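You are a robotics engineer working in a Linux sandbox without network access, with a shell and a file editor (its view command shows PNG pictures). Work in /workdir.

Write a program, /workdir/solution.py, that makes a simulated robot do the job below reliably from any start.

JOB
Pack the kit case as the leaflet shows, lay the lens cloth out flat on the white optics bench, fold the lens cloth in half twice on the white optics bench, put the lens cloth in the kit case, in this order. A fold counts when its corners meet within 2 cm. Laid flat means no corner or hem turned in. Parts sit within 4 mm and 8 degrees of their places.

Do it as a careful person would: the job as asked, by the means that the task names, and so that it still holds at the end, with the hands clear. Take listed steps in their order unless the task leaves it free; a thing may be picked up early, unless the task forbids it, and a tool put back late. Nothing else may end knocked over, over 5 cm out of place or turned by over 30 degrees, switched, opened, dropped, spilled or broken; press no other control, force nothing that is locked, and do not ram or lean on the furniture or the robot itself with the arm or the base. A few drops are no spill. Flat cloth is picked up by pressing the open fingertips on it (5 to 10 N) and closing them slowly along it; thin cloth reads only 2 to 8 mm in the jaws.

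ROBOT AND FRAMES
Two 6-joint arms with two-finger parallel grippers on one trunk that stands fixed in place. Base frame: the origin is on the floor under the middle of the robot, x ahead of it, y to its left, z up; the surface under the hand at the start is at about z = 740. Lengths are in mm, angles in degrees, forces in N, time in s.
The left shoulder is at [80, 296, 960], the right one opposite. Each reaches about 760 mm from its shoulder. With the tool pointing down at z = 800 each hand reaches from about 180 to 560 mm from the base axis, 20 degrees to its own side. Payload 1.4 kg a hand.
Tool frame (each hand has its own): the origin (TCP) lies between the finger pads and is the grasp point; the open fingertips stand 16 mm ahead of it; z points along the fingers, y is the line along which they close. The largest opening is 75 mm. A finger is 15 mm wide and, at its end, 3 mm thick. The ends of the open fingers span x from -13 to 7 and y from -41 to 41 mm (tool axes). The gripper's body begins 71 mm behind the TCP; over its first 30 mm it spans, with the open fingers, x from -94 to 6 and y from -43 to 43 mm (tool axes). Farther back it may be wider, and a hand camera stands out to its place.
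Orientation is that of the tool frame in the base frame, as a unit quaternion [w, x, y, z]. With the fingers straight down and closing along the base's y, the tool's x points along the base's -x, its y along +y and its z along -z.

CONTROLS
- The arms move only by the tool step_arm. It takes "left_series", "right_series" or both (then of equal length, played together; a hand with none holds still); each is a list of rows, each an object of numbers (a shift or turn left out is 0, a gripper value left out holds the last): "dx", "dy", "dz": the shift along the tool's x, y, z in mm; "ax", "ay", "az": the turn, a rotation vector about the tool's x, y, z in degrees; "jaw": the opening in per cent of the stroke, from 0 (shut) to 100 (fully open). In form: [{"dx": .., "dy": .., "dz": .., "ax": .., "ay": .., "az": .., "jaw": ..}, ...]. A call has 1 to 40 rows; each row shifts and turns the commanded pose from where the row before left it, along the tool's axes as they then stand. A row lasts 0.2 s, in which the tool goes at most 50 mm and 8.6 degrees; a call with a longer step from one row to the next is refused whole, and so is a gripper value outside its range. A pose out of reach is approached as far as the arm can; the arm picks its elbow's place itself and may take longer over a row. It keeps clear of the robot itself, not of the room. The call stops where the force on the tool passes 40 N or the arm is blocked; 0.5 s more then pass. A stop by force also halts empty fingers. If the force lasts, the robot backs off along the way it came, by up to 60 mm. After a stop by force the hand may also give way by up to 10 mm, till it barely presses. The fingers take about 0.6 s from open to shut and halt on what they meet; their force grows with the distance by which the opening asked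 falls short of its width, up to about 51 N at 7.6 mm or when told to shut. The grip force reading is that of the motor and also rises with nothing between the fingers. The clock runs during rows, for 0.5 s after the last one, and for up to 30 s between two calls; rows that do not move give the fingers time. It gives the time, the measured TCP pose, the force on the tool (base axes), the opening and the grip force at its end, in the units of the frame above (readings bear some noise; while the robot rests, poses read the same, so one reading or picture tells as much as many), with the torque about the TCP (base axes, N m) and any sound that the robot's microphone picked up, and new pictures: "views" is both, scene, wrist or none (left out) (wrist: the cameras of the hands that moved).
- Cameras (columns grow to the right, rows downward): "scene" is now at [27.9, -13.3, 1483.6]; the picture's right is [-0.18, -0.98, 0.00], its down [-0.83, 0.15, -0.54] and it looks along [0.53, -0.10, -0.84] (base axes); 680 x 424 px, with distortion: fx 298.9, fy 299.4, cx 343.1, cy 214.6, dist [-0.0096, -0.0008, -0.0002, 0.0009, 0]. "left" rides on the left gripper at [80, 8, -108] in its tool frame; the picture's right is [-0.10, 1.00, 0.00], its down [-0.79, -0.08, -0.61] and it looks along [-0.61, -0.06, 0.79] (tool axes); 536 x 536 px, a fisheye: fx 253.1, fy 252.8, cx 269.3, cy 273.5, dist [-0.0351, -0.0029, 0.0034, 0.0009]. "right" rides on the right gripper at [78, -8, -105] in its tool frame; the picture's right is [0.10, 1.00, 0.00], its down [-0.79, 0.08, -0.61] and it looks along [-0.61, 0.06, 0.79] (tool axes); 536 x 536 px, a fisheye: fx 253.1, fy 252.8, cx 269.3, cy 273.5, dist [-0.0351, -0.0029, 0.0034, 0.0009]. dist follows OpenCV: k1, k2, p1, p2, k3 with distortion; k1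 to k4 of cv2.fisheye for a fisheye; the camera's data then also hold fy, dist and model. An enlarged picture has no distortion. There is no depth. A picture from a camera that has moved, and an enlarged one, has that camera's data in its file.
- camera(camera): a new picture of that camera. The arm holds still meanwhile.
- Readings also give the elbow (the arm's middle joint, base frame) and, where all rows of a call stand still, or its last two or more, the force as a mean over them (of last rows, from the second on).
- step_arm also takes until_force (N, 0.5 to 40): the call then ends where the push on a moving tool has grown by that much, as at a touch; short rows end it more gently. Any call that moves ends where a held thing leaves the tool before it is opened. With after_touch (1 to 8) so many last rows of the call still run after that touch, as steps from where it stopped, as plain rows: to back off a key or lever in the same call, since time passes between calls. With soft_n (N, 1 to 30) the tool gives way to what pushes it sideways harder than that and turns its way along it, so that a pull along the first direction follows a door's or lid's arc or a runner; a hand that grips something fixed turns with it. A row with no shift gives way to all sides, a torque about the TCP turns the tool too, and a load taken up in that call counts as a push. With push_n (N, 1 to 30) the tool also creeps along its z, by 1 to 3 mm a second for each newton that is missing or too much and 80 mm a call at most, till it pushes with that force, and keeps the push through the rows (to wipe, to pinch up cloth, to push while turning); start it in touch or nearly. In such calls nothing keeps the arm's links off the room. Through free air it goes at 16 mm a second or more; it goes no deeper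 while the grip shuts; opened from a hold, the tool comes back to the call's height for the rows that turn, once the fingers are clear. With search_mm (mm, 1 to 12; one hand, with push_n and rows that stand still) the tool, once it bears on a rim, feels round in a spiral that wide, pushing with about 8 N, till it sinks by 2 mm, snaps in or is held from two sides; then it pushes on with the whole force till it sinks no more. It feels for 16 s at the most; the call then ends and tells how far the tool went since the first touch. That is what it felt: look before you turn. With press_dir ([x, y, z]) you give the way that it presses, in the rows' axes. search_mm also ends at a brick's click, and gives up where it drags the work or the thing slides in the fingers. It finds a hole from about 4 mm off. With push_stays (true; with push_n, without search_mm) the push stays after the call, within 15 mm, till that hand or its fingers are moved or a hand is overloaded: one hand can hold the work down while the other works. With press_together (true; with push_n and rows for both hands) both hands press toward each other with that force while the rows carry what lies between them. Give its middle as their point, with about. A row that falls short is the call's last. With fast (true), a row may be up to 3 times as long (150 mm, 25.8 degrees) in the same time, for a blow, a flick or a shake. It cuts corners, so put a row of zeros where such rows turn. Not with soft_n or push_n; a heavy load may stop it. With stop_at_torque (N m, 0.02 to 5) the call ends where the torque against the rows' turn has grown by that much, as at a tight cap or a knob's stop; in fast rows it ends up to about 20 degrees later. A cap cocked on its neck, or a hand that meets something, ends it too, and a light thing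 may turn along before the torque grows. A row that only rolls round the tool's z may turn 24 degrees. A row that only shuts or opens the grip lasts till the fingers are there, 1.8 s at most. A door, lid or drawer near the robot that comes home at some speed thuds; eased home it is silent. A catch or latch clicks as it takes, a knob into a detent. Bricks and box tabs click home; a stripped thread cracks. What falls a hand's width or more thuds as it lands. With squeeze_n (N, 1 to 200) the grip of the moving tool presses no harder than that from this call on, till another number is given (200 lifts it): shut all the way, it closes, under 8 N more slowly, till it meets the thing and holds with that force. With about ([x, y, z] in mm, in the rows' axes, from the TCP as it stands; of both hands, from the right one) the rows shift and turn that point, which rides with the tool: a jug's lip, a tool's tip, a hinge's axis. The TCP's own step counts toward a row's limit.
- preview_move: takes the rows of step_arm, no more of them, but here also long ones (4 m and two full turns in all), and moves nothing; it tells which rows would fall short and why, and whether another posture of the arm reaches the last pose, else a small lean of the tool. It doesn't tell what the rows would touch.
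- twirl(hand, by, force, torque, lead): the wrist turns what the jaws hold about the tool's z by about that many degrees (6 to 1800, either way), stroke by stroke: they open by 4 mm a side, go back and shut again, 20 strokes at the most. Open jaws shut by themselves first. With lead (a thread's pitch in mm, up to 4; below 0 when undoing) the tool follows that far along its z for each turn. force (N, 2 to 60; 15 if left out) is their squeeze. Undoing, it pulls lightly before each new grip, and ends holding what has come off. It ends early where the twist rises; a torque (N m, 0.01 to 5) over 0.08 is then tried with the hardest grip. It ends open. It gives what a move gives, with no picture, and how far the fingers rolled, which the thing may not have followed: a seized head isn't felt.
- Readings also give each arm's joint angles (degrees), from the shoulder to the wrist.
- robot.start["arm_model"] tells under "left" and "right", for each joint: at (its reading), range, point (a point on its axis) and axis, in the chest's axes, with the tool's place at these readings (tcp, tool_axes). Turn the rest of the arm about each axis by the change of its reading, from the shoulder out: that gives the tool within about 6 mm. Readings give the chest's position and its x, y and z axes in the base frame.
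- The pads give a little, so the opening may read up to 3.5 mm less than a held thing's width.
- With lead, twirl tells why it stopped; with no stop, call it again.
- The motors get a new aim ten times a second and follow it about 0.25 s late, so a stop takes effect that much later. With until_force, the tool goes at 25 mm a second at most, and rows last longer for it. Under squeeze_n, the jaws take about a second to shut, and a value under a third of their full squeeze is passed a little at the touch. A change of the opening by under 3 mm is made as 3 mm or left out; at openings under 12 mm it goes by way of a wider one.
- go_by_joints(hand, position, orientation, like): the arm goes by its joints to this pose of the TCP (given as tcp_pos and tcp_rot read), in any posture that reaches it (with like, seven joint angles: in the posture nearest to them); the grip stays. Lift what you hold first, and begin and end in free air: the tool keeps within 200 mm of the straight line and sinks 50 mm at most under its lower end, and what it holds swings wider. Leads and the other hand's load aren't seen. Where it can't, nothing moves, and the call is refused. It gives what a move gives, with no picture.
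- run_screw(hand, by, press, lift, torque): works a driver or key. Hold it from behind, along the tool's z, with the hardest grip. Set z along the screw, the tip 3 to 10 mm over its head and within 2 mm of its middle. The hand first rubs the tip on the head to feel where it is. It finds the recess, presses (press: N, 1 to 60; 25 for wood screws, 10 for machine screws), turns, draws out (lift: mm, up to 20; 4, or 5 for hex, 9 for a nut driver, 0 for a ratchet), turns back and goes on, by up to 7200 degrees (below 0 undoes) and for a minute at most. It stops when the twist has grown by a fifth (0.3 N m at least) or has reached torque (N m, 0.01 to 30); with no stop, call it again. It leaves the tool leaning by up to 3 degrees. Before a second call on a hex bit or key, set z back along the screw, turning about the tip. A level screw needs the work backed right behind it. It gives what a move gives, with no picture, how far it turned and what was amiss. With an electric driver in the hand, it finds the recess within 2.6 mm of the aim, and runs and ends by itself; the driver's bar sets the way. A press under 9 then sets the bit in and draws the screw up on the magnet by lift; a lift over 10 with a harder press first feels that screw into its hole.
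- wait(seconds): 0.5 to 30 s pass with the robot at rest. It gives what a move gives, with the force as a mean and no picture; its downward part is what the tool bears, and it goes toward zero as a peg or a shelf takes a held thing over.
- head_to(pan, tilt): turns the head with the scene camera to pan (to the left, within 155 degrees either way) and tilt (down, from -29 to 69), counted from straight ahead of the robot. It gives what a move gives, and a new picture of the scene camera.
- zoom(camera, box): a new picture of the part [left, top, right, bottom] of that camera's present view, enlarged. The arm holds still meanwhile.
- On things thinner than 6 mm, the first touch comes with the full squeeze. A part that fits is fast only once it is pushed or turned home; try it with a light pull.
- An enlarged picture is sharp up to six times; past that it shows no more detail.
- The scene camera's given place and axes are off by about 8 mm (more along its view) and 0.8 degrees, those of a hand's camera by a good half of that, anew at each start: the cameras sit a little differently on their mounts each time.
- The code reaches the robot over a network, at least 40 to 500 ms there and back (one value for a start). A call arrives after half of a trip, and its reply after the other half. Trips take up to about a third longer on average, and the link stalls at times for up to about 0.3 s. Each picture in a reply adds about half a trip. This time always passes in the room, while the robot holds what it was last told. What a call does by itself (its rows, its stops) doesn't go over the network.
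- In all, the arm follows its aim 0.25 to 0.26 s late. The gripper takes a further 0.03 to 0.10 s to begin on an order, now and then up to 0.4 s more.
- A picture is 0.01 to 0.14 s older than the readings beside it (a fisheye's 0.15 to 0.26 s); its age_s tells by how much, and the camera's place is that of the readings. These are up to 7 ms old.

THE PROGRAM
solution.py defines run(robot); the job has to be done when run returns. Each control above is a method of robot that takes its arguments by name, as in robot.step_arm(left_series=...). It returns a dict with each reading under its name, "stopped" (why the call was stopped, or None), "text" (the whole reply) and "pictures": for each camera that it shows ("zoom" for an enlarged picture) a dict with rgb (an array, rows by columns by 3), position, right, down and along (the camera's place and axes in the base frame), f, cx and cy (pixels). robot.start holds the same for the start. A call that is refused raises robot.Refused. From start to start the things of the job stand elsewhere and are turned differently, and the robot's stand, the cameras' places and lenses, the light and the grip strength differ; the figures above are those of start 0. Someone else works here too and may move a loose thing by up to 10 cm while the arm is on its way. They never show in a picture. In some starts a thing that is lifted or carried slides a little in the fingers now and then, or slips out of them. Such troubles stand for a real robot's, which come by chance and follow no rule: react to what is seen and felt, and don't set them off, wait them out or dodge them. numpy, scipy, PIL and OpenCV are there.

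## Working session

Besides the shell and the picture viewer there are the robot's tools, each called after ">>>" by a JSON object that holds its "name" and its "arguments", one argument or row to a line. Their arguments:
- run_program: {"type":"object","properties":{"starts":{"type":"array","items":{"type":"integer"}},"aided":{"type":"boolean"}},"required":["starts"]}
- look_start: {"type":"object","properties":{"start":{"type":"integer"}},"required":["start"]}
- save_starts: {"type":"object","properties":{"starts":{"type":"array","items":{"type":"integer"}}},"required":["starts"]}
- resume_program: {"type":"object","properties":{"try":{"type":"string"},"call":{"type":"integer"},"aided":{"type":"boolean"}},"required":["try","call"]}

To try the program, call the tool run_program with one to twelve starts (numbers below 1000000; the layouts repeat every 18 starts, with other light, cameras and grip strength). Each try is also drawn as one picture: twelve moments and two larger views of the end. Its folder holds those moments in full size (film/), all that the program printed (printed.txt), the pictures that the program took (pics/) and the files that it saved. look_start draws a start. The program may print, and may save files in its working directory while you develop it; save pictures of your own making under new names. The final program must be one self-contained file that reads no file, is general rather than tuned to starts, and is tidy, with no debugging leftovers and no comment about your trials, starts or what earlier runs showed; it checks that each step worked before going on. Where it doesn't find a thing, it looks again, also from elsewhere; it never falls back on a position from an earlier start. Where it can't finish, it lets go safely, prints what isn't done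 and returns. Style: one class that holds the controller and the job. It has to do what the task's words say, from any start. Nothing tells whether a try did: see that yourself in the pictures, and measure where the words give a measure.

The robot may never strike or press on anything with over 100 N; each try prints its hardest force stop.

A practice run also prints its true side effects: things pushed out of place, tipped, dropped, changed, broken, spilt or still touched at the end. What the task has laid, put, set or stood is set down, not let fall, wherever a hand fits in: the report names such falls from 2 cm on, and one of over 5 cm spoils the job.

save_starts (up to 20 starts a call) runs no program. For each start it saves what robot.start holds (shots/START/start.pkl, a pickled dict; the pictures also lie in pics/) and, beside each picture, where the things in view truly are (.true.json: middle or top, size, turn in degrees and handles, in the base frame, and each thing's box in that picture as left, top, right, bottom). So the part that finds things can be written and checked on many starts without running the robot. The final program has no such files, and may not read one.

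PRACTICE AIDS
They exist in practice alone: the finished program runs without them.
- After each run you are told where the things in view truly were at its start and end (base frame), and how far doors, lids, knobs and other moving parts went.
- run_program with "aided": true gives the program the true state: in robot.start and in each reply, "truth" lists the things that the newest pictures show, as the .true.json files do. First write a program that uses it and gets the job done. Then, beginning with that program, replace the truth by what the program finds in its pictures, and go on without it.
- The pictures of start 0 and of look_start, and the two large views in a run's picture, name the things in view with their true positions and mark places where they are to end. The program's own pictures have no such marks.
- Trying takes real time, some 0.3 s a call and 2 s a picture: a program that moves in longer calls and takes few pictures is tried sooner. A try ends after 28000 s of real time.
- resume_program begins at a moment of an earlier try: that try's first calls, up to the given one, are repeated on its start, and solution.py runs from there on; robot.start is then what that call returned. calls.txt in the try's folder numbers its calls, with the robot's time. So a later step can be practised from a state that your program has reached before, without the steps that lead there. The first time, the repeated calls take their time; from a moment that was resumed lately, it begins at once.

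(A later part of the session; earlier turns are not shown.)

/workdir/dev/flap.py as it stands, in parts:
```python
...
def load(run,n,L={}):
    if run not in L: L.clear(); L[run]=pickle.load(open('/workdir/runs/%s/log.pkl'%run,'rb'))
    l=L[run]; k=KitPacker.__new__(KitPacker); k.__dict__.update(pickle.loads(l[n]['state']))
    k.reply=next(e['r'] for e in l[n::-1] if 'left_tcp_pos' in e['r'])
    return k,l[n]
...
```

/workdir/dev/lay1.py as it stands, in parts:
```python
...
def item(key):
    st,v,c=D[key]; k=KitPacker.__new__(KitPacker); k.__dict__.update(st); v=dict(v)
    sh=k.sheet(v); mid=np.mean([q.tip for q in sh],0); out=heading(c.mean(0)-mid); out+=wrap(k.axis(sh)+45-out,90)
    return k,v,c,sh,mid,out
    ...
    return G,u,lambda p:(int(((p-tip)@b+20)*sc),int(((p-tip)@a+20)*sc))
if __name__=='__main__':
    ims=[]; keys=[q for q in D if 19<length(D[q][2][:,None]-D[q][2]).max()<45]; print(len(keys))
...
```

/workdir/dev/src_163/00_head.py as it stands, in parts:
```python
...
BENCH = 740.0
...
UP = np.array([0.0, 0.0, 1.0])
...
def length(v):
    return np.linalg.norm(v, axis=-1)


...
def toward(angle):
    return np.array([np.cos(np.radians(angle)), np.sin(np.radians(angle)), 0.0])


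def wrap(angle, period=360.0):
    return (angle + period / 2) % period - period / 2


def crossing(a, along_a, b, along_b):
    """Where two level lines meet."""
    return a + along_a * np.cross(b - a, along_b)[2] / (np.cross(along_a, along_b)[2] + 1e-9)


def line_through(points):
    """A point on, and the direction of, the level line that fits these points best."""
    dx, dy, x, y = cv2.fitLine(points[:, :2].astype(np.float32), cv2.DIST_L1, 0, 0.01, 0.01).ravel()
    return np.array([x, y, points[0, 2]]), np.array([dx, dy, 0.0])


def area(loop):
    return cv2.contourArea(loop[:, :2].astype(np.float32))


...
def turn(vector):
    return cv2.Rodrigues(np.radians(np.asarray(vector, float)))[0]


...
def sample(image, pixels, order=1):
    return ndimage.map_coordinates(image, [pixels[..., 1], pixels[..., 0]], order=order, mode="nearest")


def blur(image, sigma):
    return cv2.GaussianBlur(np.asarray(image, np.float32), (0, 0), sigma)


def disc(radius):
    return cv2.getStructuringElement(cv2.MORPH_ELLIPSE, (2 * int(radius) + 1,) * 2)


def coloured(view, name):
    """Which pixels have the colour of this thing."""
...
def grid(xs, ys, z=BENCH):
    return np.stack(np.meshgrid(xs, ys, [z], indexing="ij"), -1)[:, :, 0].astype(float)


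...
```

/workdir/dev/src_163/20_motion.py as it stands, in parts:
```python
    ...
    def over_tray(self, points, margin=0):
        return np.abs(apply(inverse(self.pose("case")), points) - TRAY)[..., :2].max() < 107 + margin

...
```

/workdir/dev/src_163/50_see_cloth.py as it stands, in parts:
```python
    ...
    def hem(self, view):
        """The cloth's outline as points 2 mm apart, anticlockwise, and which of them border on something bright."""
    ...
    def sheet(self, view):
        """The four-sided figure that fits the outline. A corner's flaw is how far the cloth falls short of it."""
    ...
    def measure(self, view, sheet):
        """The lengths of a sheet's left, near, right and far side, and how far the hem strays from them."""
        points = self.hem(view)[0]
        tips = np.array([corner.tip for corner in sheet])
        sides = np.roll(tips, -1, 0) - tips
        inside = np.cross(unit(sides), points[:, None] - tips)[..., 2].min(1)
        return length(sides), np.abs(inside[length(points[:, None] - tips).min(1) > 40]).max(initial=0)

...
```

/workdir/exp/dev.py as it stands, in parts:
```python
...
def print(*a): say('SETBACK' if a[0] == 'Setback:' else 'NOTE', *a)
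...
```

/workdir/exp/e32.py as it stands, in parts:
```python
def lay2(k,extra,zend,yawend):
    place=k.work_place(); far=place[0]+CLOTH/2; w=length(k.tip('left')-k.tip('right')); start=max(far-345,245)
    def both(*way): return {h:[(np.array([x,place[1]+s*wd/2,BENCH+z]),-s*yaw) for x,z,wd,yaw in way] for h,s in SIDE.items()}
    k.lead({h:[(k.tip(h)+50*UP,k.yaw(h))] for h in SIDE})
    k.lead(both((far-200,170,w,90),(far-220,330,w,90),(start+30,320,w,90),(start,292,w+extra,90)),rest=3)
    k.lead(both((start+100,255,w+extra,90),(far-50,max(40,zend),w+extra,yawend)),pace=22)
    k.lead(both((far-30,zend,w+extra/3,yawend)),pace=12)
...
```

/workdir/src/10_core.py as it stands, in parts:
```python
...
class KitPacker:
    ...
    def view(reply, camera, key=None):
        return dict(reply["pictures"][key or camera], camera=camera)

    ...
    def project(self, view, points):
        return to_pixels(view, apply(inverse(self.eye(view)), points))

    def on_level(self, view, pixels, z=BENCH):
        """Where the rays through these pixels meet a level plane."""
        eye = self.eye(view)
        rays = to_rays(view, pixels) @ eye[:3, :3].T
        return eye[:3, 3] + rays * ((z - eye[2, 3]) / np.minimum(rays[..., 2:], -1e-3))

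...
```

View /workdir/dev/m.png

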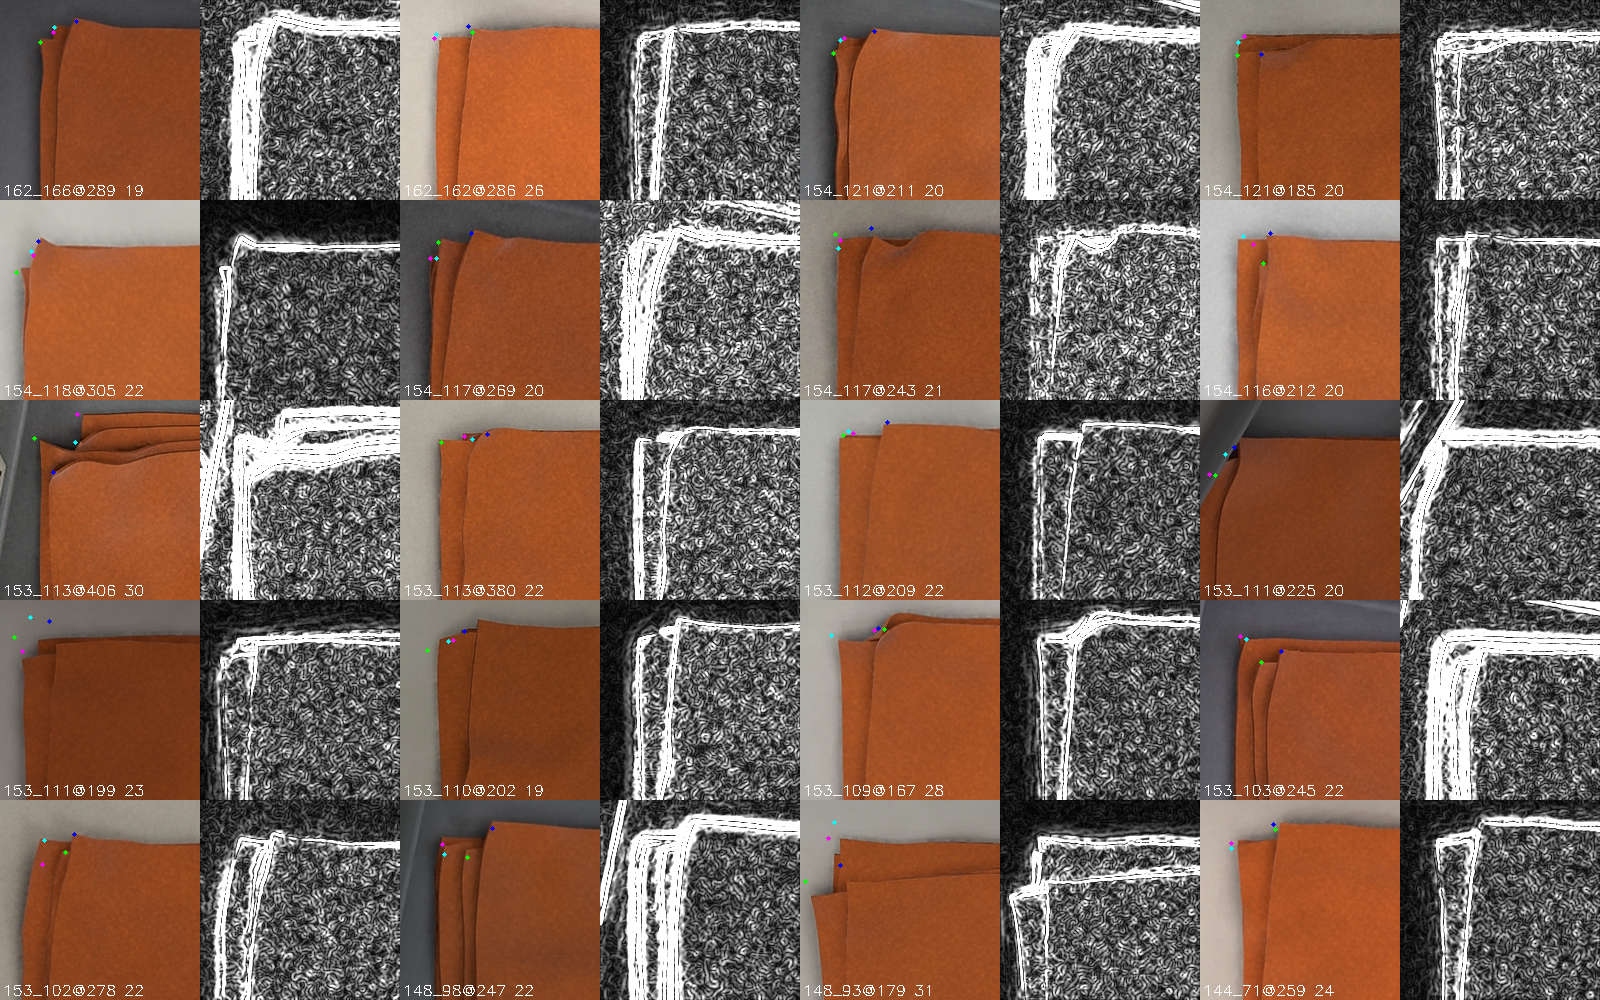

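```bash
cd /workdir && cat > dev/lay2.py <<'EOF'
exec(open('/workdir/dev/lay1.py').read().split("if __name__=='__main__'")[0])
def loose(k,v,out,K=3.2,show=False):
    P=k.hem(v)[0]; tips=[P[np.argmax(P@toward(out+a))] for a in (0,-25,25)]
    G=tips[0]+grid(*[np.arange(-25,80,.5)]*2,0)@turn((out+135)*UP).T; u=k.project(v,G)
    L=np.log(sample(v['rgb'][...,:2].mean(2),u)+5)
    g=ndimage.gaussian_gradient_magnitude(L-blur(L,3),1.0)
    cloth=sample(coloured(v,'cloth'),u,0)
    e=g>K*np.median(g[cloth])
    lab,n=ndimage.label(e,np.ones((3,3))); e=e&(np.bincount(lab.ravel())[lab]>30)
    free=cv2.morphologyEx((cloth&~e).astype(np.uint8),cv2.MORPH_OPEN,disc(5))
    lab,n=ndimage.label(free); top=lab==1+np.argmax(np.bincount(lab.ravel())[1:])
    T=G[top]; t=T[np.argmax(T@toward(out))]+4*toward(out)
    tips=np.array(tips+[t])
    if show:
        u32=u.astype(np.float32); im=cv2.remap(v['rgb'][...,::-1].copy(),u32[...,0],u32[...,1],cv2.INTER_CUBIC)
        m=np.dstack([e*255,e*255+top*90,e*255]).astype(np.uint8)
        for p in tips: i,j=np.unravel_index(np.argmin(length(G-p)),G.shape[:2]); cv2.circle(im,(int(j),int(i)),3,(255,0,0),1)
        return tips,np.hstack([im,m])
    return tips
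if __name__=='__main__':
    R=[]
    for key in D:
        k,v,c,sh,mid,out=item(key); tips,im=loose(k,v,out,show=True); P=k.hem(v)[0]
        sides,stray=k.measure(v,sh); q=k.on_level(v,k.project(v,c),742)
        R.append((key,length(c[:,None]-c).max(),length((c[:,None]-c)[...,:2]).max(),length(q[:,None]-q).max(),length(tips[:,None]-tips).max(),length(tips[1]-tips[2]),np.sqrt(area(P)),np.abs(sides-152).max(),stray,k.over_tray(P,20),out,im))
    pickle.dump(R,open('/tmp/R.pkl','wb'))
    import matplotlib; matplotlib.use('Agg'); import matplotlib.pyplot as pl
    A=np.array([r[1:11] for r in R],float); f,ax=pl.subplots(1,3,figsize=(16,5.5)); col=np.where(A[:,8]>0,'r',np.where(abs(wrap(A[:,9]-90))<40,'g','b'))
    for a,j,t in zip(ax,(0,1,2),('3D','plan','projected')): a.scatter(A[:,3],A[:,j],c=col,s=14); a.plot([0,40],[0,40]); a.axhline(20); a.set_xlim(0,45); a.set_ylim(0,45); a.set_title(t); a.grid()
    pl.tight_layout(); pl.savefig('/workdir/dev/m.png')
EOF
python3 dev/lay2.py
```

```text
Traceback (most recent call last):
  File "/workdir/dev/lay2.py", line 27, in <module>
    import matplotlib; matplotlib.use('Agg'); import matplotlib.pyplot as pl
    ^^^^^^^^^^^^^^^^^
ModuleNotFoundError: No module named 'matplotlib'
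```

View /workdir/dev/m.png

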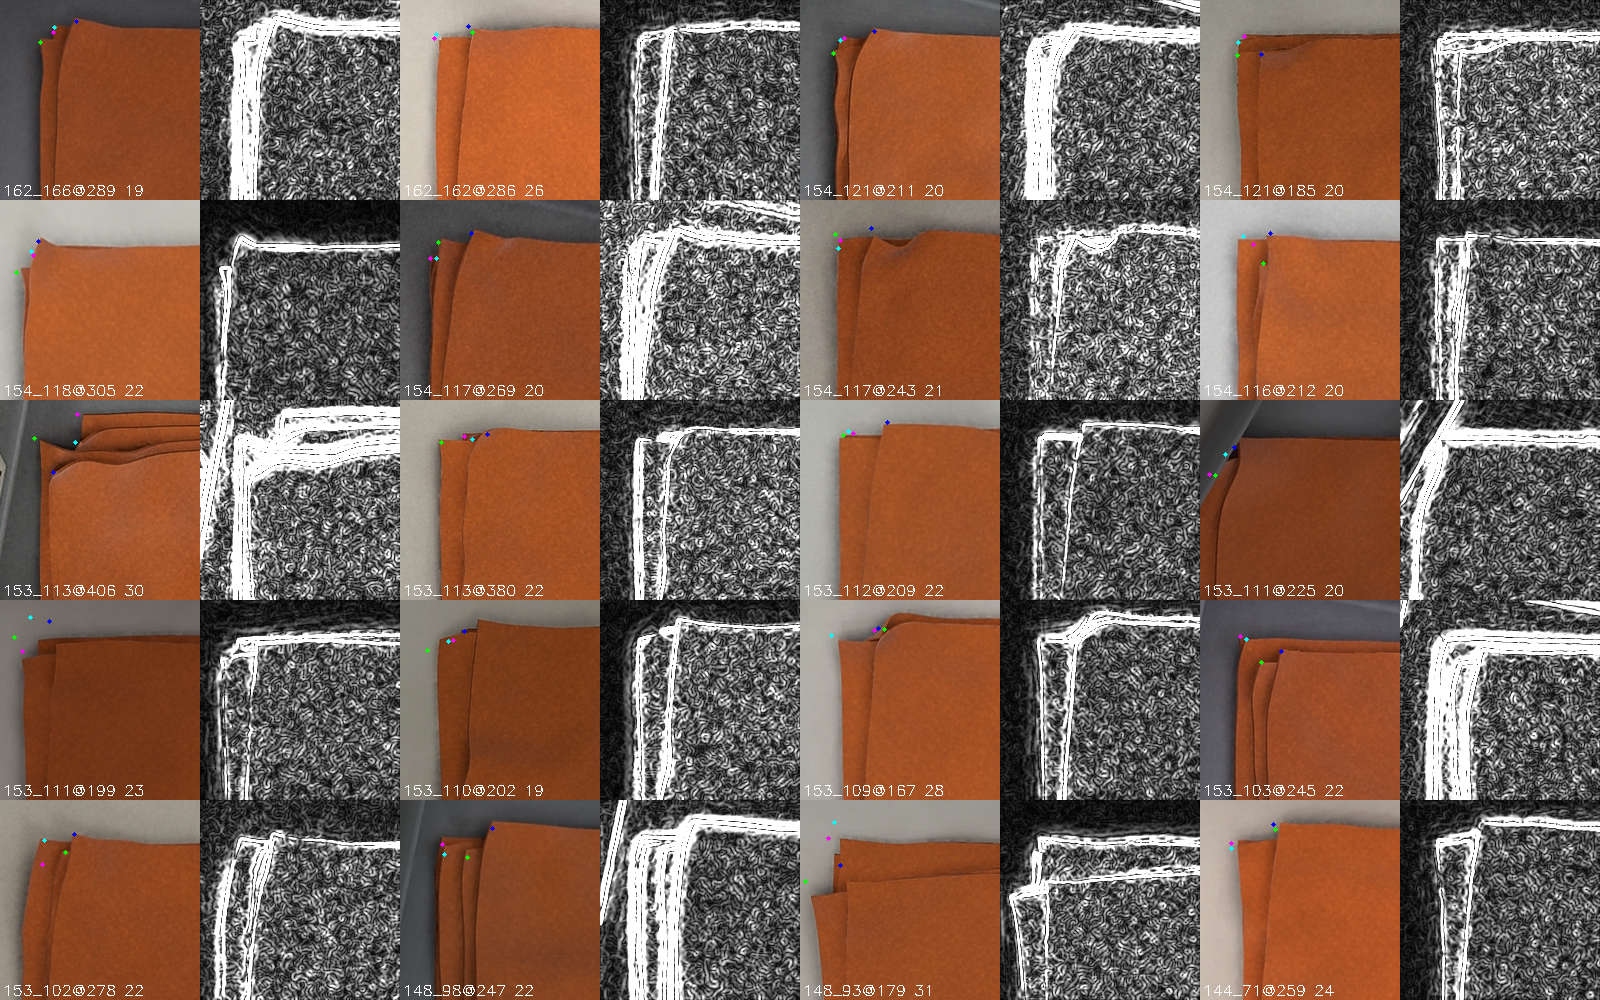

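```bash
cd /workdir && sed -i '/import matplotlib/,$d' dev/lay2.py && cat > dev/lay3.py <<'EOF'
import pickle,numpy as np,itertools
R=pickle.load(open('/tmp/R.pkl','rb'))
for run,g in itertools.groupby(R,lambda r:r[0].split('@')[0]):
    print(run,' '.join('%s%.0f/%.0f:%.0f'%('T' if r[9] else 's' if abs((r[10]-90+180)%360-180)<40 else '| ',r[1],r[2],r[4]) for r in g),end=' ;; ')
A=np.array([r[1:11] for r in R],float); d=A[:,3]-A[:,2]; print('\nest-projected',np.percentile(d,[2,10,50,90,98]).round(1))
EOF
python3 dev/lay3.py
```

```text
141_36 | 20/20:20 | 18/17:18 s21/20:23 T18/17:21 ;; 141_37 | 40/38:26 | 39/35:27 s40/37:29 ;; 141_38 | 21/20:20 | 20/18:18 s18/17:22 T17/17:18 ;; 141_39 | 27/26:21 | 26/24:18 s27/25:32 ;; 141_43 | 26/26:3 | 28/28:3 ;; 141_45 | 16/16:15 | 16/15:10 s17/16:17 T9/8:11 ;; 141_46 | 21/21:5 | 19/19:2 s19/19:7 T16/16:6 ;; 141_52 | 23/23:18 | 21/21:14 ;; 144_54 | 23/23:23 ;; 144_55 | 27/27:2 | 24/24:27 ;; 144_56 | 22/22:26 | 60/60:1 ;; 144_57 | 28/28:28 | 42/41:4 ;; 144_58 | 31/31:30 ;; 144_59 | 25/25:25 ;; 144_60 | 23/23:26 ;; 144_65 | 29/29:30 ;; 144_71 | 24/24:23 ;; 148_91 | 26/23:30 ;; 148_92 | 48/47:3 ;; 148_93 | 31/30:32 | 12/11:9 s12/11:5 T12/12:49 ;; 148_94 | 20/20:20 ;; 148_96 | 13/11:9 s13/11:8 T12/11:12 ;; 148_98 | 16/16:8 s17/15:19 T22/20:26 ;; 153_102 | 21/12:9 s22/15:4 s23/16:3 T18/14:20 ;; 153_103 | 14/12:7 s14/11:10 T22/18:20 ;; 153_104 | 18/17:0 s18/17:12 T13/13:14 ;; 153_105 | 15/12:16 s15/12:18 T14/11:17 ;; 153_106 | 22/22:22 | 9/8:3 s8/8:4 T9/9:24 ;; 153_107 | 10/9:7 s12/8:10 T13/10:32 ;; 153_108 | 13/9:4 s13/8:11 T17/12:33 ;; 153_109 | 28/27:30 | 40/39:38 ;; 153_110 | 16/15:13 s18/17:21 s19/18:22 T17/17:17 T17/17:17 T17/17:15 T17/17:15 T17/17:16 | 15/14:16 | 22/21:24 ;; 153_111 | 23/22:13 s22/22:18 T20/19:53 ;; 153_112 | 11/11:7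 s21/21:4 s22/22:4 T18/18:13 ;; 153_113 | 22/17:1 | 22/17:2 | 22/16:3 T30/27:34 ;; 154_114 | 16/14:14 s16/15:20 T13/13:16 ;; 154_115 | 10/8:4 s10/9:10 T10/9:12 ;; 154_116 | 22/19:3 s20/18:14 T19/19:57 ;; 154_117 | 21/20:3 s22/21:3 T20/17:22 ;; 154_118 | 21/16:18 s22/16:17 T27/15:22 ;; 154_119 | 8/7:4 s7/6:6 T9/8:3 ;; 154_121 | 20/14:9 s21/15:20 T20/11:21 ;; 154_123 | 17/17:3 s17/17:2 T19/18:18 ;; 154_124 | 19/11:9 s18/12:19 T18/13:22 ;; 154_125 | 11/6:2 s11/6:7 T14/10:43 ;; 162_155 | 13/13:5 s13/13:8 T14/14:2 ;; 162_156 | 16/13:4 s16/13:19 T14/13:21 ;; 162_157 | 11/11:4 s11/10:8 T13/12:42 ;; 162_158 | 39/38:31 ;; 162_159 | 16/13:15 s17/14:16 T18/17:21 ;; 162_160 | 52/52:48 | 11/11:4 s11/11:8 T11/11:28 ;; 162_161 | 14/13:10 s14/12:14 T15/13:55 ;; 162_162 | 26/21:16 s26/20:30 | 15/14:8 s13/13:8 T12/12:14 ;; 162_163 | 14/13:3 s13/13:10 T9/9:10 ;; 162_164 | 19/18:16 s18/17:21 T15/15:16 ;; 162_165 | 10/9:8 s11/9:12 T8/5:12 ;; 162_166 | 16/13:13 s16/13:19 T19/13:22 ;; 164_167 | 18/17:3 s17/15:12 T18/13:18 ;; 
est-projected [-25.3 -16.   -1.7   2.8  34.4]
```

```bash
cd /workdir && cat > dev/lay4.py <<'EOF'
import pickle,numpy as np,cv2,sys
R=pickle.load(open('/tmp/R.pkl','rb')); ims=[]
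sel=[r for r in R[::-1] if eval(sys.argv[1],dict(d=r[4]-r[3],t=r[1],e=r[4],T=r[9],abs=abs))]; print(len(sel))
for r in sel[:int(sys.argv[2]) if len(sys.argv)>2 else 16]:
    im=r[-1].copy(); cv2.putText(im,'%s %.0f/%.0f:%.0f'%(r[0],r[1],r[3],r[4]),(2,205),0,.5,(255,255,255),1); ims.append(im)
while len(ims)%4: ims.append(ims[0]*0)
cv2.imwrite('/workdir/dev/m.png',np.vstack([np.hstack(ims[i:i+4]) for i in range(0,len(ims),4)]))
EOF
python3 dev/lay4.py "d<-8" 20
```

```text
29
```

View /workdir/dev/m.png

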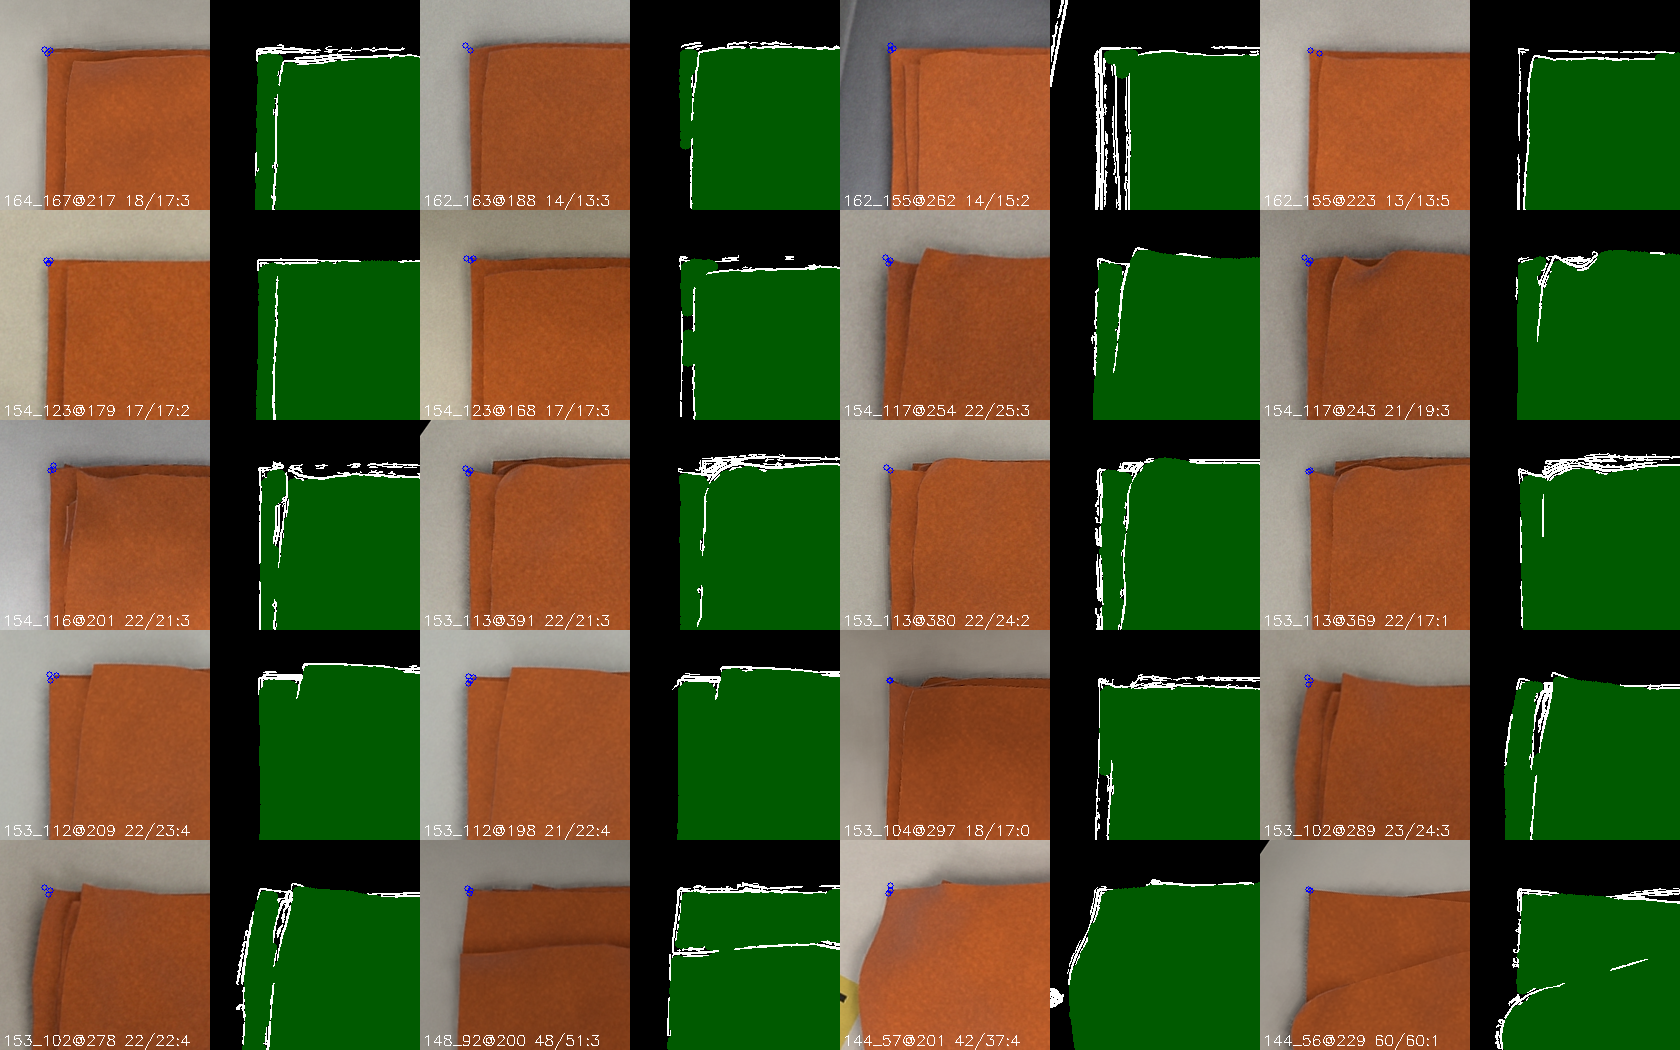

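```bash
cd /workdir && cat > dev/lay2.py <<'EOF'
exec(open('/workdir/dev/lay1.py').read().split("if __name__=='__main__'")[0])
def loose(k,v,corner,K=5.5,show=False):
    spots=corner.tip+grid(*[np.arange(-10,60,.5)]*2,0)@turn((corner.out+135)*UP).T; u=k.project(v,spots)
    shade=sample(coloured(v,'cloth'),u,0)*np.log(sample(v['rgb'][...,:2].mean(2),u)+5)
    hems=[]; pts=[]
    for image,places in ((shade,spots),(shade.T,spots.swapaxes(0,1))):
        rise=ndimage.gaussian_filter(image,(5,1),order=(0,1))[50:,:110]; rise-=ndimage.median_filter(rise,(1,21))
        strong=rise>K*np.median(np.abs(rise[:,40:]))
        p=places[np.arange(50,140),np.argmax(strong*np.arange(110),1)]; pts.append(p)
        hems+=line_through(p)
    t=crossing(*hems)+1.5*toward(corner.out)
    P=k.hem(v)[0]; tips=[P[np.argmax(P@toward(corner.out+a))] for a in (0,-25,25)]
    if k.over_tray(P,20) and corner.flaw>8: tips=[corner.tip]*3
    tips=np.array(tips+[t])
    if show:
        G=corner.tip+grid(*[np.arange(-25,80,.5)]*2,0)@turn((corner.out+135)*UP).T; u32=k.project(v,G).astype(np.float32)
        im=cv2.remap(v['rgb'][...,::-1].copy(),u32[...,0],u32[...,1],cv2.INTER_CUBIC); m=im.copy()
        px=lambda p:tuple((((p-corner.tip)@turn((corner.out+135)*UP))[1::-1]*2+50).astype(int).tolist())
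        for p in tips: cv2.circle(im,px(p),3,(255,0,0),1)
        for p in np.concatenate(pts): cv2.circle(m,px(p),0,(255,255,255),1)
        return tips,np.hstack([im,m])
    return tips
if __name__=='__main__':
    R=[]
    for key in D:
        k,v,c,sh,mid,out=item(key); corner=min(sh,key=lambda q:abs(wrap(q.out-out))); tips,im=loose(k,v,corner,show=True); P=k.hem(v)[0]
        sides,stray=k.measure(v,sh); q=k.on_level(v,k.project(v,c),742)
        R.append((key,length(c[:,None]-c).max(),length((c[:,None]-c)[...,:2]).max(),length(q[:,None]-q).max(),length(tips[:,None]-tips).max(),length(tips[1]-tips[2]),np.sqrt(area(P)),np.abs(sides-152).max(),stray,k.over_tray(P,20),out,im))
    pickle.dump(R,open('/tmp/R.pkl','wb'))
EOF
python3 dev/lay2.py; python3 dev/lay3.py | tail -1; python3 dev/lay4.py "abs(d)>5.5" 20
```

```text
est-projected [-12.6  -7.   -1.6   2.9  34.6]
41
```

View /workdir/dev/m.png

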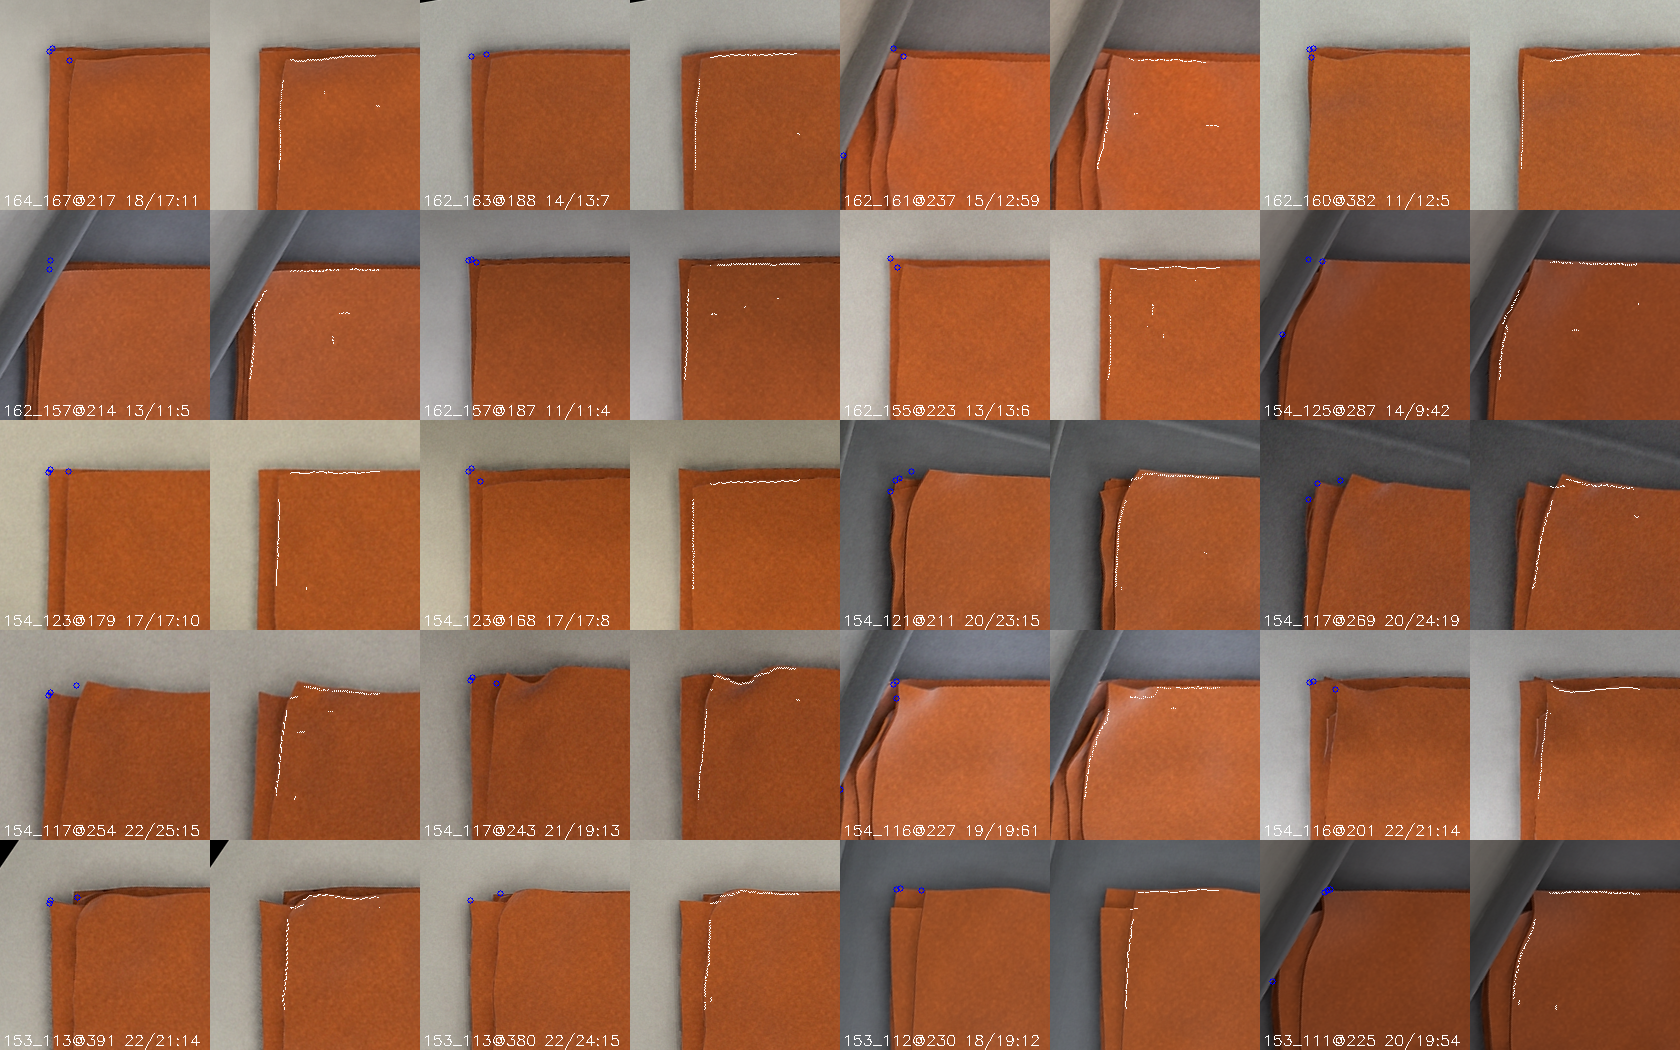

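```bash
cd /workdir && cat > dev/lay2.py <<'EOF'
exec(open('/workdir/dev/lay1.py').read().split("if __name__=='__main__'")[0])
def top_layer(self,view,corner):
    spots = corner.tip + grid(*[np.arange(-10, 60, 0.5)] * 2, 0) @ turn((corner.out + 135) * UP).T
    pixels, columns = self.project(view, spots), np.arange(len(spots))
    on_top = sample(coloured(view, "cloth"), pixels, 0)
    shade = np.log(sample(view["rgb"][..., :2].mean(2), pixels) + 5)
    shade[~on_top] = np.median(shade[on_top]) - 0.5
    for image, mask in ((shade, on_top), (shade.T, on_top.T)):
        rise = ndimage.gaussian_filter(image, (4, 1), order=(0, 1))
        rise -= ndimage.median_filter(rise, (1, 15))
        hem = np.argmax((rise > 5.5 * np.median(np.abs(rise[40:, 40:]))) * columns * (columns<120), 1)
        mask &= columns >= ndimage.median_filter(hem, 21)[:, None] - 3
    labels = ndimage.label(ndimage.binary_opening(on_top, disc(4)))[0]
    return spots[labels == labels[-10, -10]]
def loose(k,v,corner,show=False):
    T=top_layer(k,v,corner); P=k.hem(v)[0]
    tips=np.array([Q[np.argmax(Q@toward(corner.out+a))] for Q in (P,T) for a in (-22,0,22)])
    if k.over_tray(P,20) and not k.over_tray(k.on_level(v,k.project(v,corner.tip),BENCH+34),-4): tips=tips[:1].repeat(3,0)
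    if show:
        G=corner.tip+grid(*[np.arange(-25,80,.5)]*2,0)@turn((corner.out+135)*UP).T; u32=k.project(v,G).astype(np.float32)
        im=cv2.remap(v['rgb'][...,::-1].copy(),u32[...,0],u32[...,1],cv2.INTER_CUBIC); m=im.copy()
        px=lambda p:tuple((((p-corner.tip)@turn((corner.out+135)*UP))[1::-1]*2+50.5).astype(int).tolist())
        for p in tips: cv2.circle(im,px(p),3,(255,0,0),1)
        for p in T: m[px(p)[::-1]][1]=200
        return tips,np.hstack([im,m])
    return tips
if __name__=='__main__':
    R=[]
    for key in D:
        k,v,c,sh,mid,out=item(key); corner=min(sh,key=lambda q:abs(wrap(q.out-out))); tips,im=loose(k,v,corner,show=True); P=k.hem(v)[0]
        sides,stray=k.measure(v,sh); q=k.on_level(v,k.project(v,c),742)
        R.append((key,length(c[:,None]-c).max(),length((c[:,None]-c)[...,:2]).max(),length(q[:,None]-q).max(),length(tips[:,None]-tips).max(),length(tips[1]-tips[2]),np.sqrt(area(P)),np.abs(sides-152).max(),stray,k.over_tray(P,20),out,im))
    pickle.dump(R,open('/tmp/R.pkl','wb'))
EOF
python3 dev/lay2.py; python3 dev/lay3.py | tail -1; python3 dev/lay4.py "abs(d)>5.5 and e>0" 16
```

```text
est-projected [-19.6 -11.5  -0.2   2.7   7.3]
27
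```

View /workdir/dev/m.png

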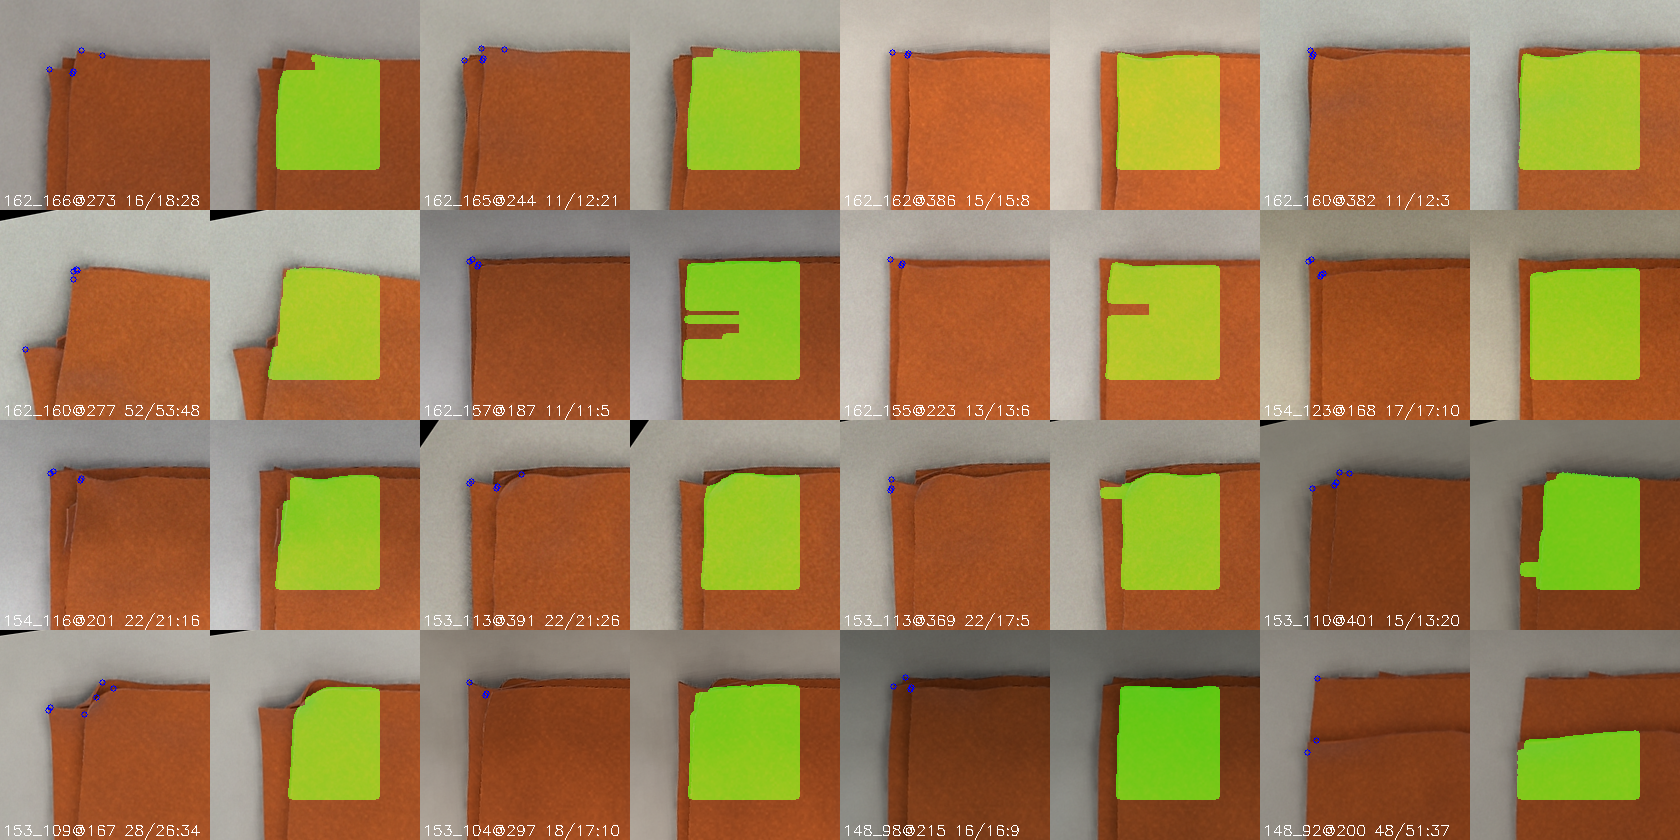

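```bash
cd /workdir && python3 - <<'P'
s=open('dev/lay2.py').read()
s=s.replace("rise = ndimage.gaussian_filter(image, (4, 1), order=(0, 1))","rise = ndimage.median_filter(ndimage.gaussian_filter(image, 1.2, order=(0, 1)), (13, 1))")
open('dev/lay2.py','w').write(s)
P
python3 dev/lay2.py; python3 dev/lay3.py | sed 's/.*148_98/148_98/'; python3 - <<'P'
import pickle,numpy as np
R=pickle.load(open('/tmp/R.pkl','rb'))
print([(r[0],round(r[1]),round(r[3]),round(r[4])) for r in R if r[4]>0 and (r[4]-r[3]>4.5 or r[4]-r[3]<-5.5 and r[3]>18)])
P
```

```text
148_98 | 16/16:9 s17/15:19 T22/20:27 ;; 153_102 | 21/12:9 s22/15:17 s23/16:18 T18/14:0 ;; 153_103 | 14/12:11 s14/11:13 T22/18:22 ;; 153_104 | 18/17:9 s18/17:15 T13/13:13 ;; 153_105 | 15/12:13 s15/12:17 T14/11:0 ;; 153_106 | 22/22:23 | 9/8:3 s8/8:8 T9/9:0 ;; 153_107 | 10/9:7 s12/8:9 T13/10:0 ;; 153_108 | 13/9:5 s13/8:11 T17/12:0 ;; 153_109 | 28/27:33 | 40/39:36 ;; 153_110 | 16/15:15 s18/17:21 s19/18:22 T17/17:17 T17/17:17 T17/17:15 T17/17:15 T17/17:16 | 15/14:16 | 22/21:24 ;; 153_111 | 23/22:20 s22/22:19 T20/19:0 ;; 153_112 | 11/11:26 s21/21:24 s22/22:24 T18/18:15 ;; 153_113 | 22/17:4 | 22/17:23 | 22/16:26 T30/27:35 ;; 154_114 | 16/14:15 s16/15:20 T13/13:16 ;; 154_115 | 10/8:5 s10/9:10 T10/9:10 ;; 154_116 | 22/19:13 s20/18:15 T19/19:0 ;; 154_117 | 21/20:16 s22/21:21 T20/17:24 ;; 154_118 | 21/16:20 s22/16:17 T27/15:22 ;; 154_119 | 8/7:4 s7/6:7 T9/8:9 ;; 154_121 | 20/14:11 s21/15:20 T20/11:22 ;; 154_123 | 17/17:10 s17/17:9 T19/18:0 ;; 154_124 | 19/11:10 s18/12:18 T18/13:21 ;; 154_125 | 11/6:7 s11/6:7 T14/10:0 ;; 162_155 | 13/13:6 s13/13:9 T14/14:16 ;; 162_156 | 16/13:12 s16/13:18 T14/13:21 ;; 162_157 | 11/11:5 s11/10:9 T13/12:0 ;; 162_158 | 39/38:31 ;; 162_159 | 16/13:20 s17/14:14 T18/17:0 ;; 162_160 | 52/52:48 | 11/11:3 s11/11:11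 T11/11:0 ;; 162_161 | 14/13:10 s14/12:16 T15/13:0 ;; 162_162 | 26/21:18 s26/20:30 | 15/14:8 s13/13:11 T12/12:15 ;; 162_163 | 14/13:9 s13/13:10 T9/9:11 ;; 162_164 | 19/18:18 s18/17:22 T15/15:15 ;; 162_165 | 10/9:8 s11/9:11 T8/5:13 ;; 162_166 | 16/13:13 s16/13:19 T19/13:23 ;; 164_167 | 18/17:12 s17/15:15 T18/13:20 ;; 
est-projected [-19.6 -11.3  -0.9   2.    6.5]
[('141_36@214', 21, 22, 43), ('141_37@263', 40, 35, 29), ('141_37@282', 40, 45, 34), ('141_38@189', 21, 19, 43), ('141_46@216', 21, 21, 6), ('141_46@224', 19, 19, 3), ('141_46@235', 19, 19, 7), ('141_52@255', 21, 19, 13), ('144_56@229', 60, 60, 14), ('144_57@201', 42, 37, 2), ('148_92@200', 48, 51, 33), ('153_102@289', 23, 24, 18), ('153_109@167', 28, 26, 33), ('153_112@187', 11, 11, 26), ('153_113@391', 22, 21, 26), ('154_116@201', 22, 21, 13), ('162_159@229', 16, 14, 20)]
```

```bash
cd /workdir && for p in "6.5 21" "7.5 21" "6.5 31" "5.5 41" "6.5 41"; do set -- $p; sed "s/rise > 5.5/rise > $1/; s/median_filter(hem, 21)/median_filter(hem, $2)/" dev/lay2.py > /tmp/l2.py; python3 /tmp/l2.py; python3 - "$p" <<'P'
import pickle,numpy as np,sys
R=pickle.load(open('/tmp/R.pkl','rb'))
print(sys.argv[1],'OVER',[(r[0][4:],round(r[3]),round(r[4])) for r in R if r[4]-r[3]>4.5],'UNDER',[(r[0][4:],round(r[3]),round(r[4])) for r in R if r[4]>0 and r[4]-r[3]<-5.5 and r[3]>18 and r[4]<23])
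P
done
```

```text
6.5 21 OVER [('36@214', 22, 32), ('38@189', 19, 43), ('109@167', 26, 33), ('111@199', 20, 33)] UNDER [('46@216', 21, 6), ('46@224', 19, 3), ('46@235', 19, 7), ('52@255', 19, 13), ('57@201', 37, 2), ('102@289', 24, 18), ('116@201', 21, 13), ('117@254', 25, 20)]
7.5 21 OVER [('36@214', 22, 30), ('109@167', 26, 33), ('111@199', 20, 33)] UNDER [('46@216', 21, 6), ('46@224', 19, 3), ('46@235', 19, 7), ('57@201', 37, 2), ('102@289', 24, 18), ('113@391', 21, 12), ('116@201', 21, 13), ('117@254', 25, 20)]
6.5 31 OVER [('36@214', 22, 34), ('38@189', 19, 43), ('109@167', 26, 33), ('111@199', 20, 33)] UNDER [('46@216', 21, 6), ('46@224', 19, 3), ('46@235', 19, 7), ('52@255', 19, 13), ('56@229', 60, 14), ('57@201', 37, 2), ('102@289', 24, 18), ('113@391', 21, 13), ('116@201', 21, 13), ('117@254', 25, 20)]
5.5 41 OVER [('36@214', 22, 40), ('55@179', 26, 31), ('112@187', 11, 26)] UNDER [('46@216', 21, 6), ('46@224', 19, 3), ('46@235', 19, 7), ('52@255', 19, 13), ('56@229', 60, 14), ('57@201', 37, 2), ('102@278', 22, 16), ('102@289', 24, 17), ('113@391', 21, 14), ('116@201', 21, 13), ('117@243', 19, 14)]
6.5 41 OVER [('36@214', 22, 36), ('109@167', 26, 33), ('111@199', 20, 33)] UNDER [('46@216', 21, 6), ('46@224', 19, 3), ('46@235', 19, 7), ('52@255', 19, 13), ('56@229', 60, 14), ('57@201', 37, 2), ('102@278', 22, 16), ('102@289', 24, 18), ('111@210', 24, 19), ('113@391', 21, 13), ('116@201', 21, 13), ('117@243', 19, 14), ('117@254', 25, 19)]
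```

```bash
cd /workdir && sed -i "s/rise > 5.5/rise > 7/; s/median_filter(hem, 21)/median_filter(hem, 25)/" dev/lay2.py && python3 dev/lay2.py && python3 - <<'P'
import pickle,numpy as np,sys
R=pickle.load(open('/tmp/R.pkl','rb'))
for T in (0,1):
  for r in R:
    f=max(2*abs(r[6]-149)-10,r[7]-14,r[8]-10)
    if r[9]==T and r[4]<20.5+4*T and (f>-1 or r[1]>20.5): print('T'*T+r[0][4:],'%.0f/%.0f e%.0f'%(r[1],r[2],r[4]),'[%.0f %.0f %.0f]'%r[6:9],'f%.0f'%f,end='; ')
  print()
P
cat > /tmp/u.py <<'EOF'
exec(open('/workdir/dev/lay2.py').read().split("if __name__=='__main__':\n    R")[0])
import json
for run,n,out in (('175',277,-135),('175',288,90),('175',311,60),('176',218,-135),('176',229,90),('176',246,60),('178',292,-135),('178',303,90),('178',319,60)):
    st,_,_=D['162_157@214' if run!='178' else '162_160@409']; k=KitPacker.__new__(KitPacker); k.__dict__.update(st); k.mean=k.mean.copy(); k.mean[:6]=0
    f='/workdir/runs/163_start%s/pics/%d_zoom'%(run,n); v=json.load(open(f+'.json')); v['rgb']=cv2.imread(f+'.png')[...,::-1]; v['camera']='scene'
    if run=='176': k.over_tray=lambda *a:False
    sh=k.sheet(v); c=min(sh,key=lambda q:abs(wrap(q.out-out))); t=loose(k,v,c); print(run,n,'%.0f'%length(t[:,None]-t).max())
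EOF
python3 /tmp/u.py
```

```text
39@178 27/26 e20 [150 8 5] f-5; 39@186 26/24 e18 [151 5 5] f-5; 46@216 21/21 e6 [152 5 2] f-5; 52@247 23/23 e18 [153 13 3] f-1; 52@255 21/21 e18 [153 15 2] f1; 56@229 60/60 e14 [152 20 16] f6; 57@201 42/41 e2 [147 15 9] f1; 102@267 21/12 e9 [150 6 3] f-7; 102@278 22/15 e17 [149 6 5] f-5; 102@289 23/16 e18 [150 7 5] f-5; 111@210 22/22 e19 [148 4 8] f-2; 113@369 22/17 e3 [151 3 4] f-6; 113@391 22/16 e13 [152 6 2] f-4; 116@201 22/19 e13 [149 6 2] f-8; 117@243 21/20 e16 [151 3 6] f-4; 117@254 22/21 e20 [153 13 2] f-1; 118@294 21/16 e18 [151 9 3] f-5; 118@305 22/16 e17 [149 8 2] f-6; 121@196 21/15 e20 [150 5 4] f-6; 162@286 26/21 e18 [149 5 4] f-6; 
T38@223 17/17 e18 [154 16 5] f2; T93@285 12/12 e0 [147 20 11] f6; T102@304 18/14 e0 [155 10 3] f2; T103@245 22/18 e22 [153 9 6] f-1; T110@217 17/17 e17 [154 16 5] f2; T110@221 17/17 e17 [154 17 4] f3; T110@225 17/17 e15 [154 15 4] f1; T110@229 17/17 e15 [154 16 4] f2; T110@233 17/17 e16 [154 16 4] f2; T111@225 20/19 e0 [148 20 23] f13; T112@230 18/18 e15 [146 18 5] f4; T116@227 19/19 e0 [151 20 15] f6; T117@269 20/17 e24 [152 14 9] f0; T118@326 27/15 e22 [150 3 2] f-7; T123@200 19/18 e0 [155 11 5] f1; T125@287 14/10 e0 [149 15 10] f1; T156@246 14/13 e21 [154 11 5] f-0; T157@214 13/12 e0 [148 14 8] f0; T159@256 18/17 e0 [150 20 6] f6; T161@237 15/13 e0 [152 15 14] f4; 
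175 277 14
175 288 17
175 311 26
176 218 17
176 229 20
176 246 55
178 292 41
178 303 30
178 319 0
```

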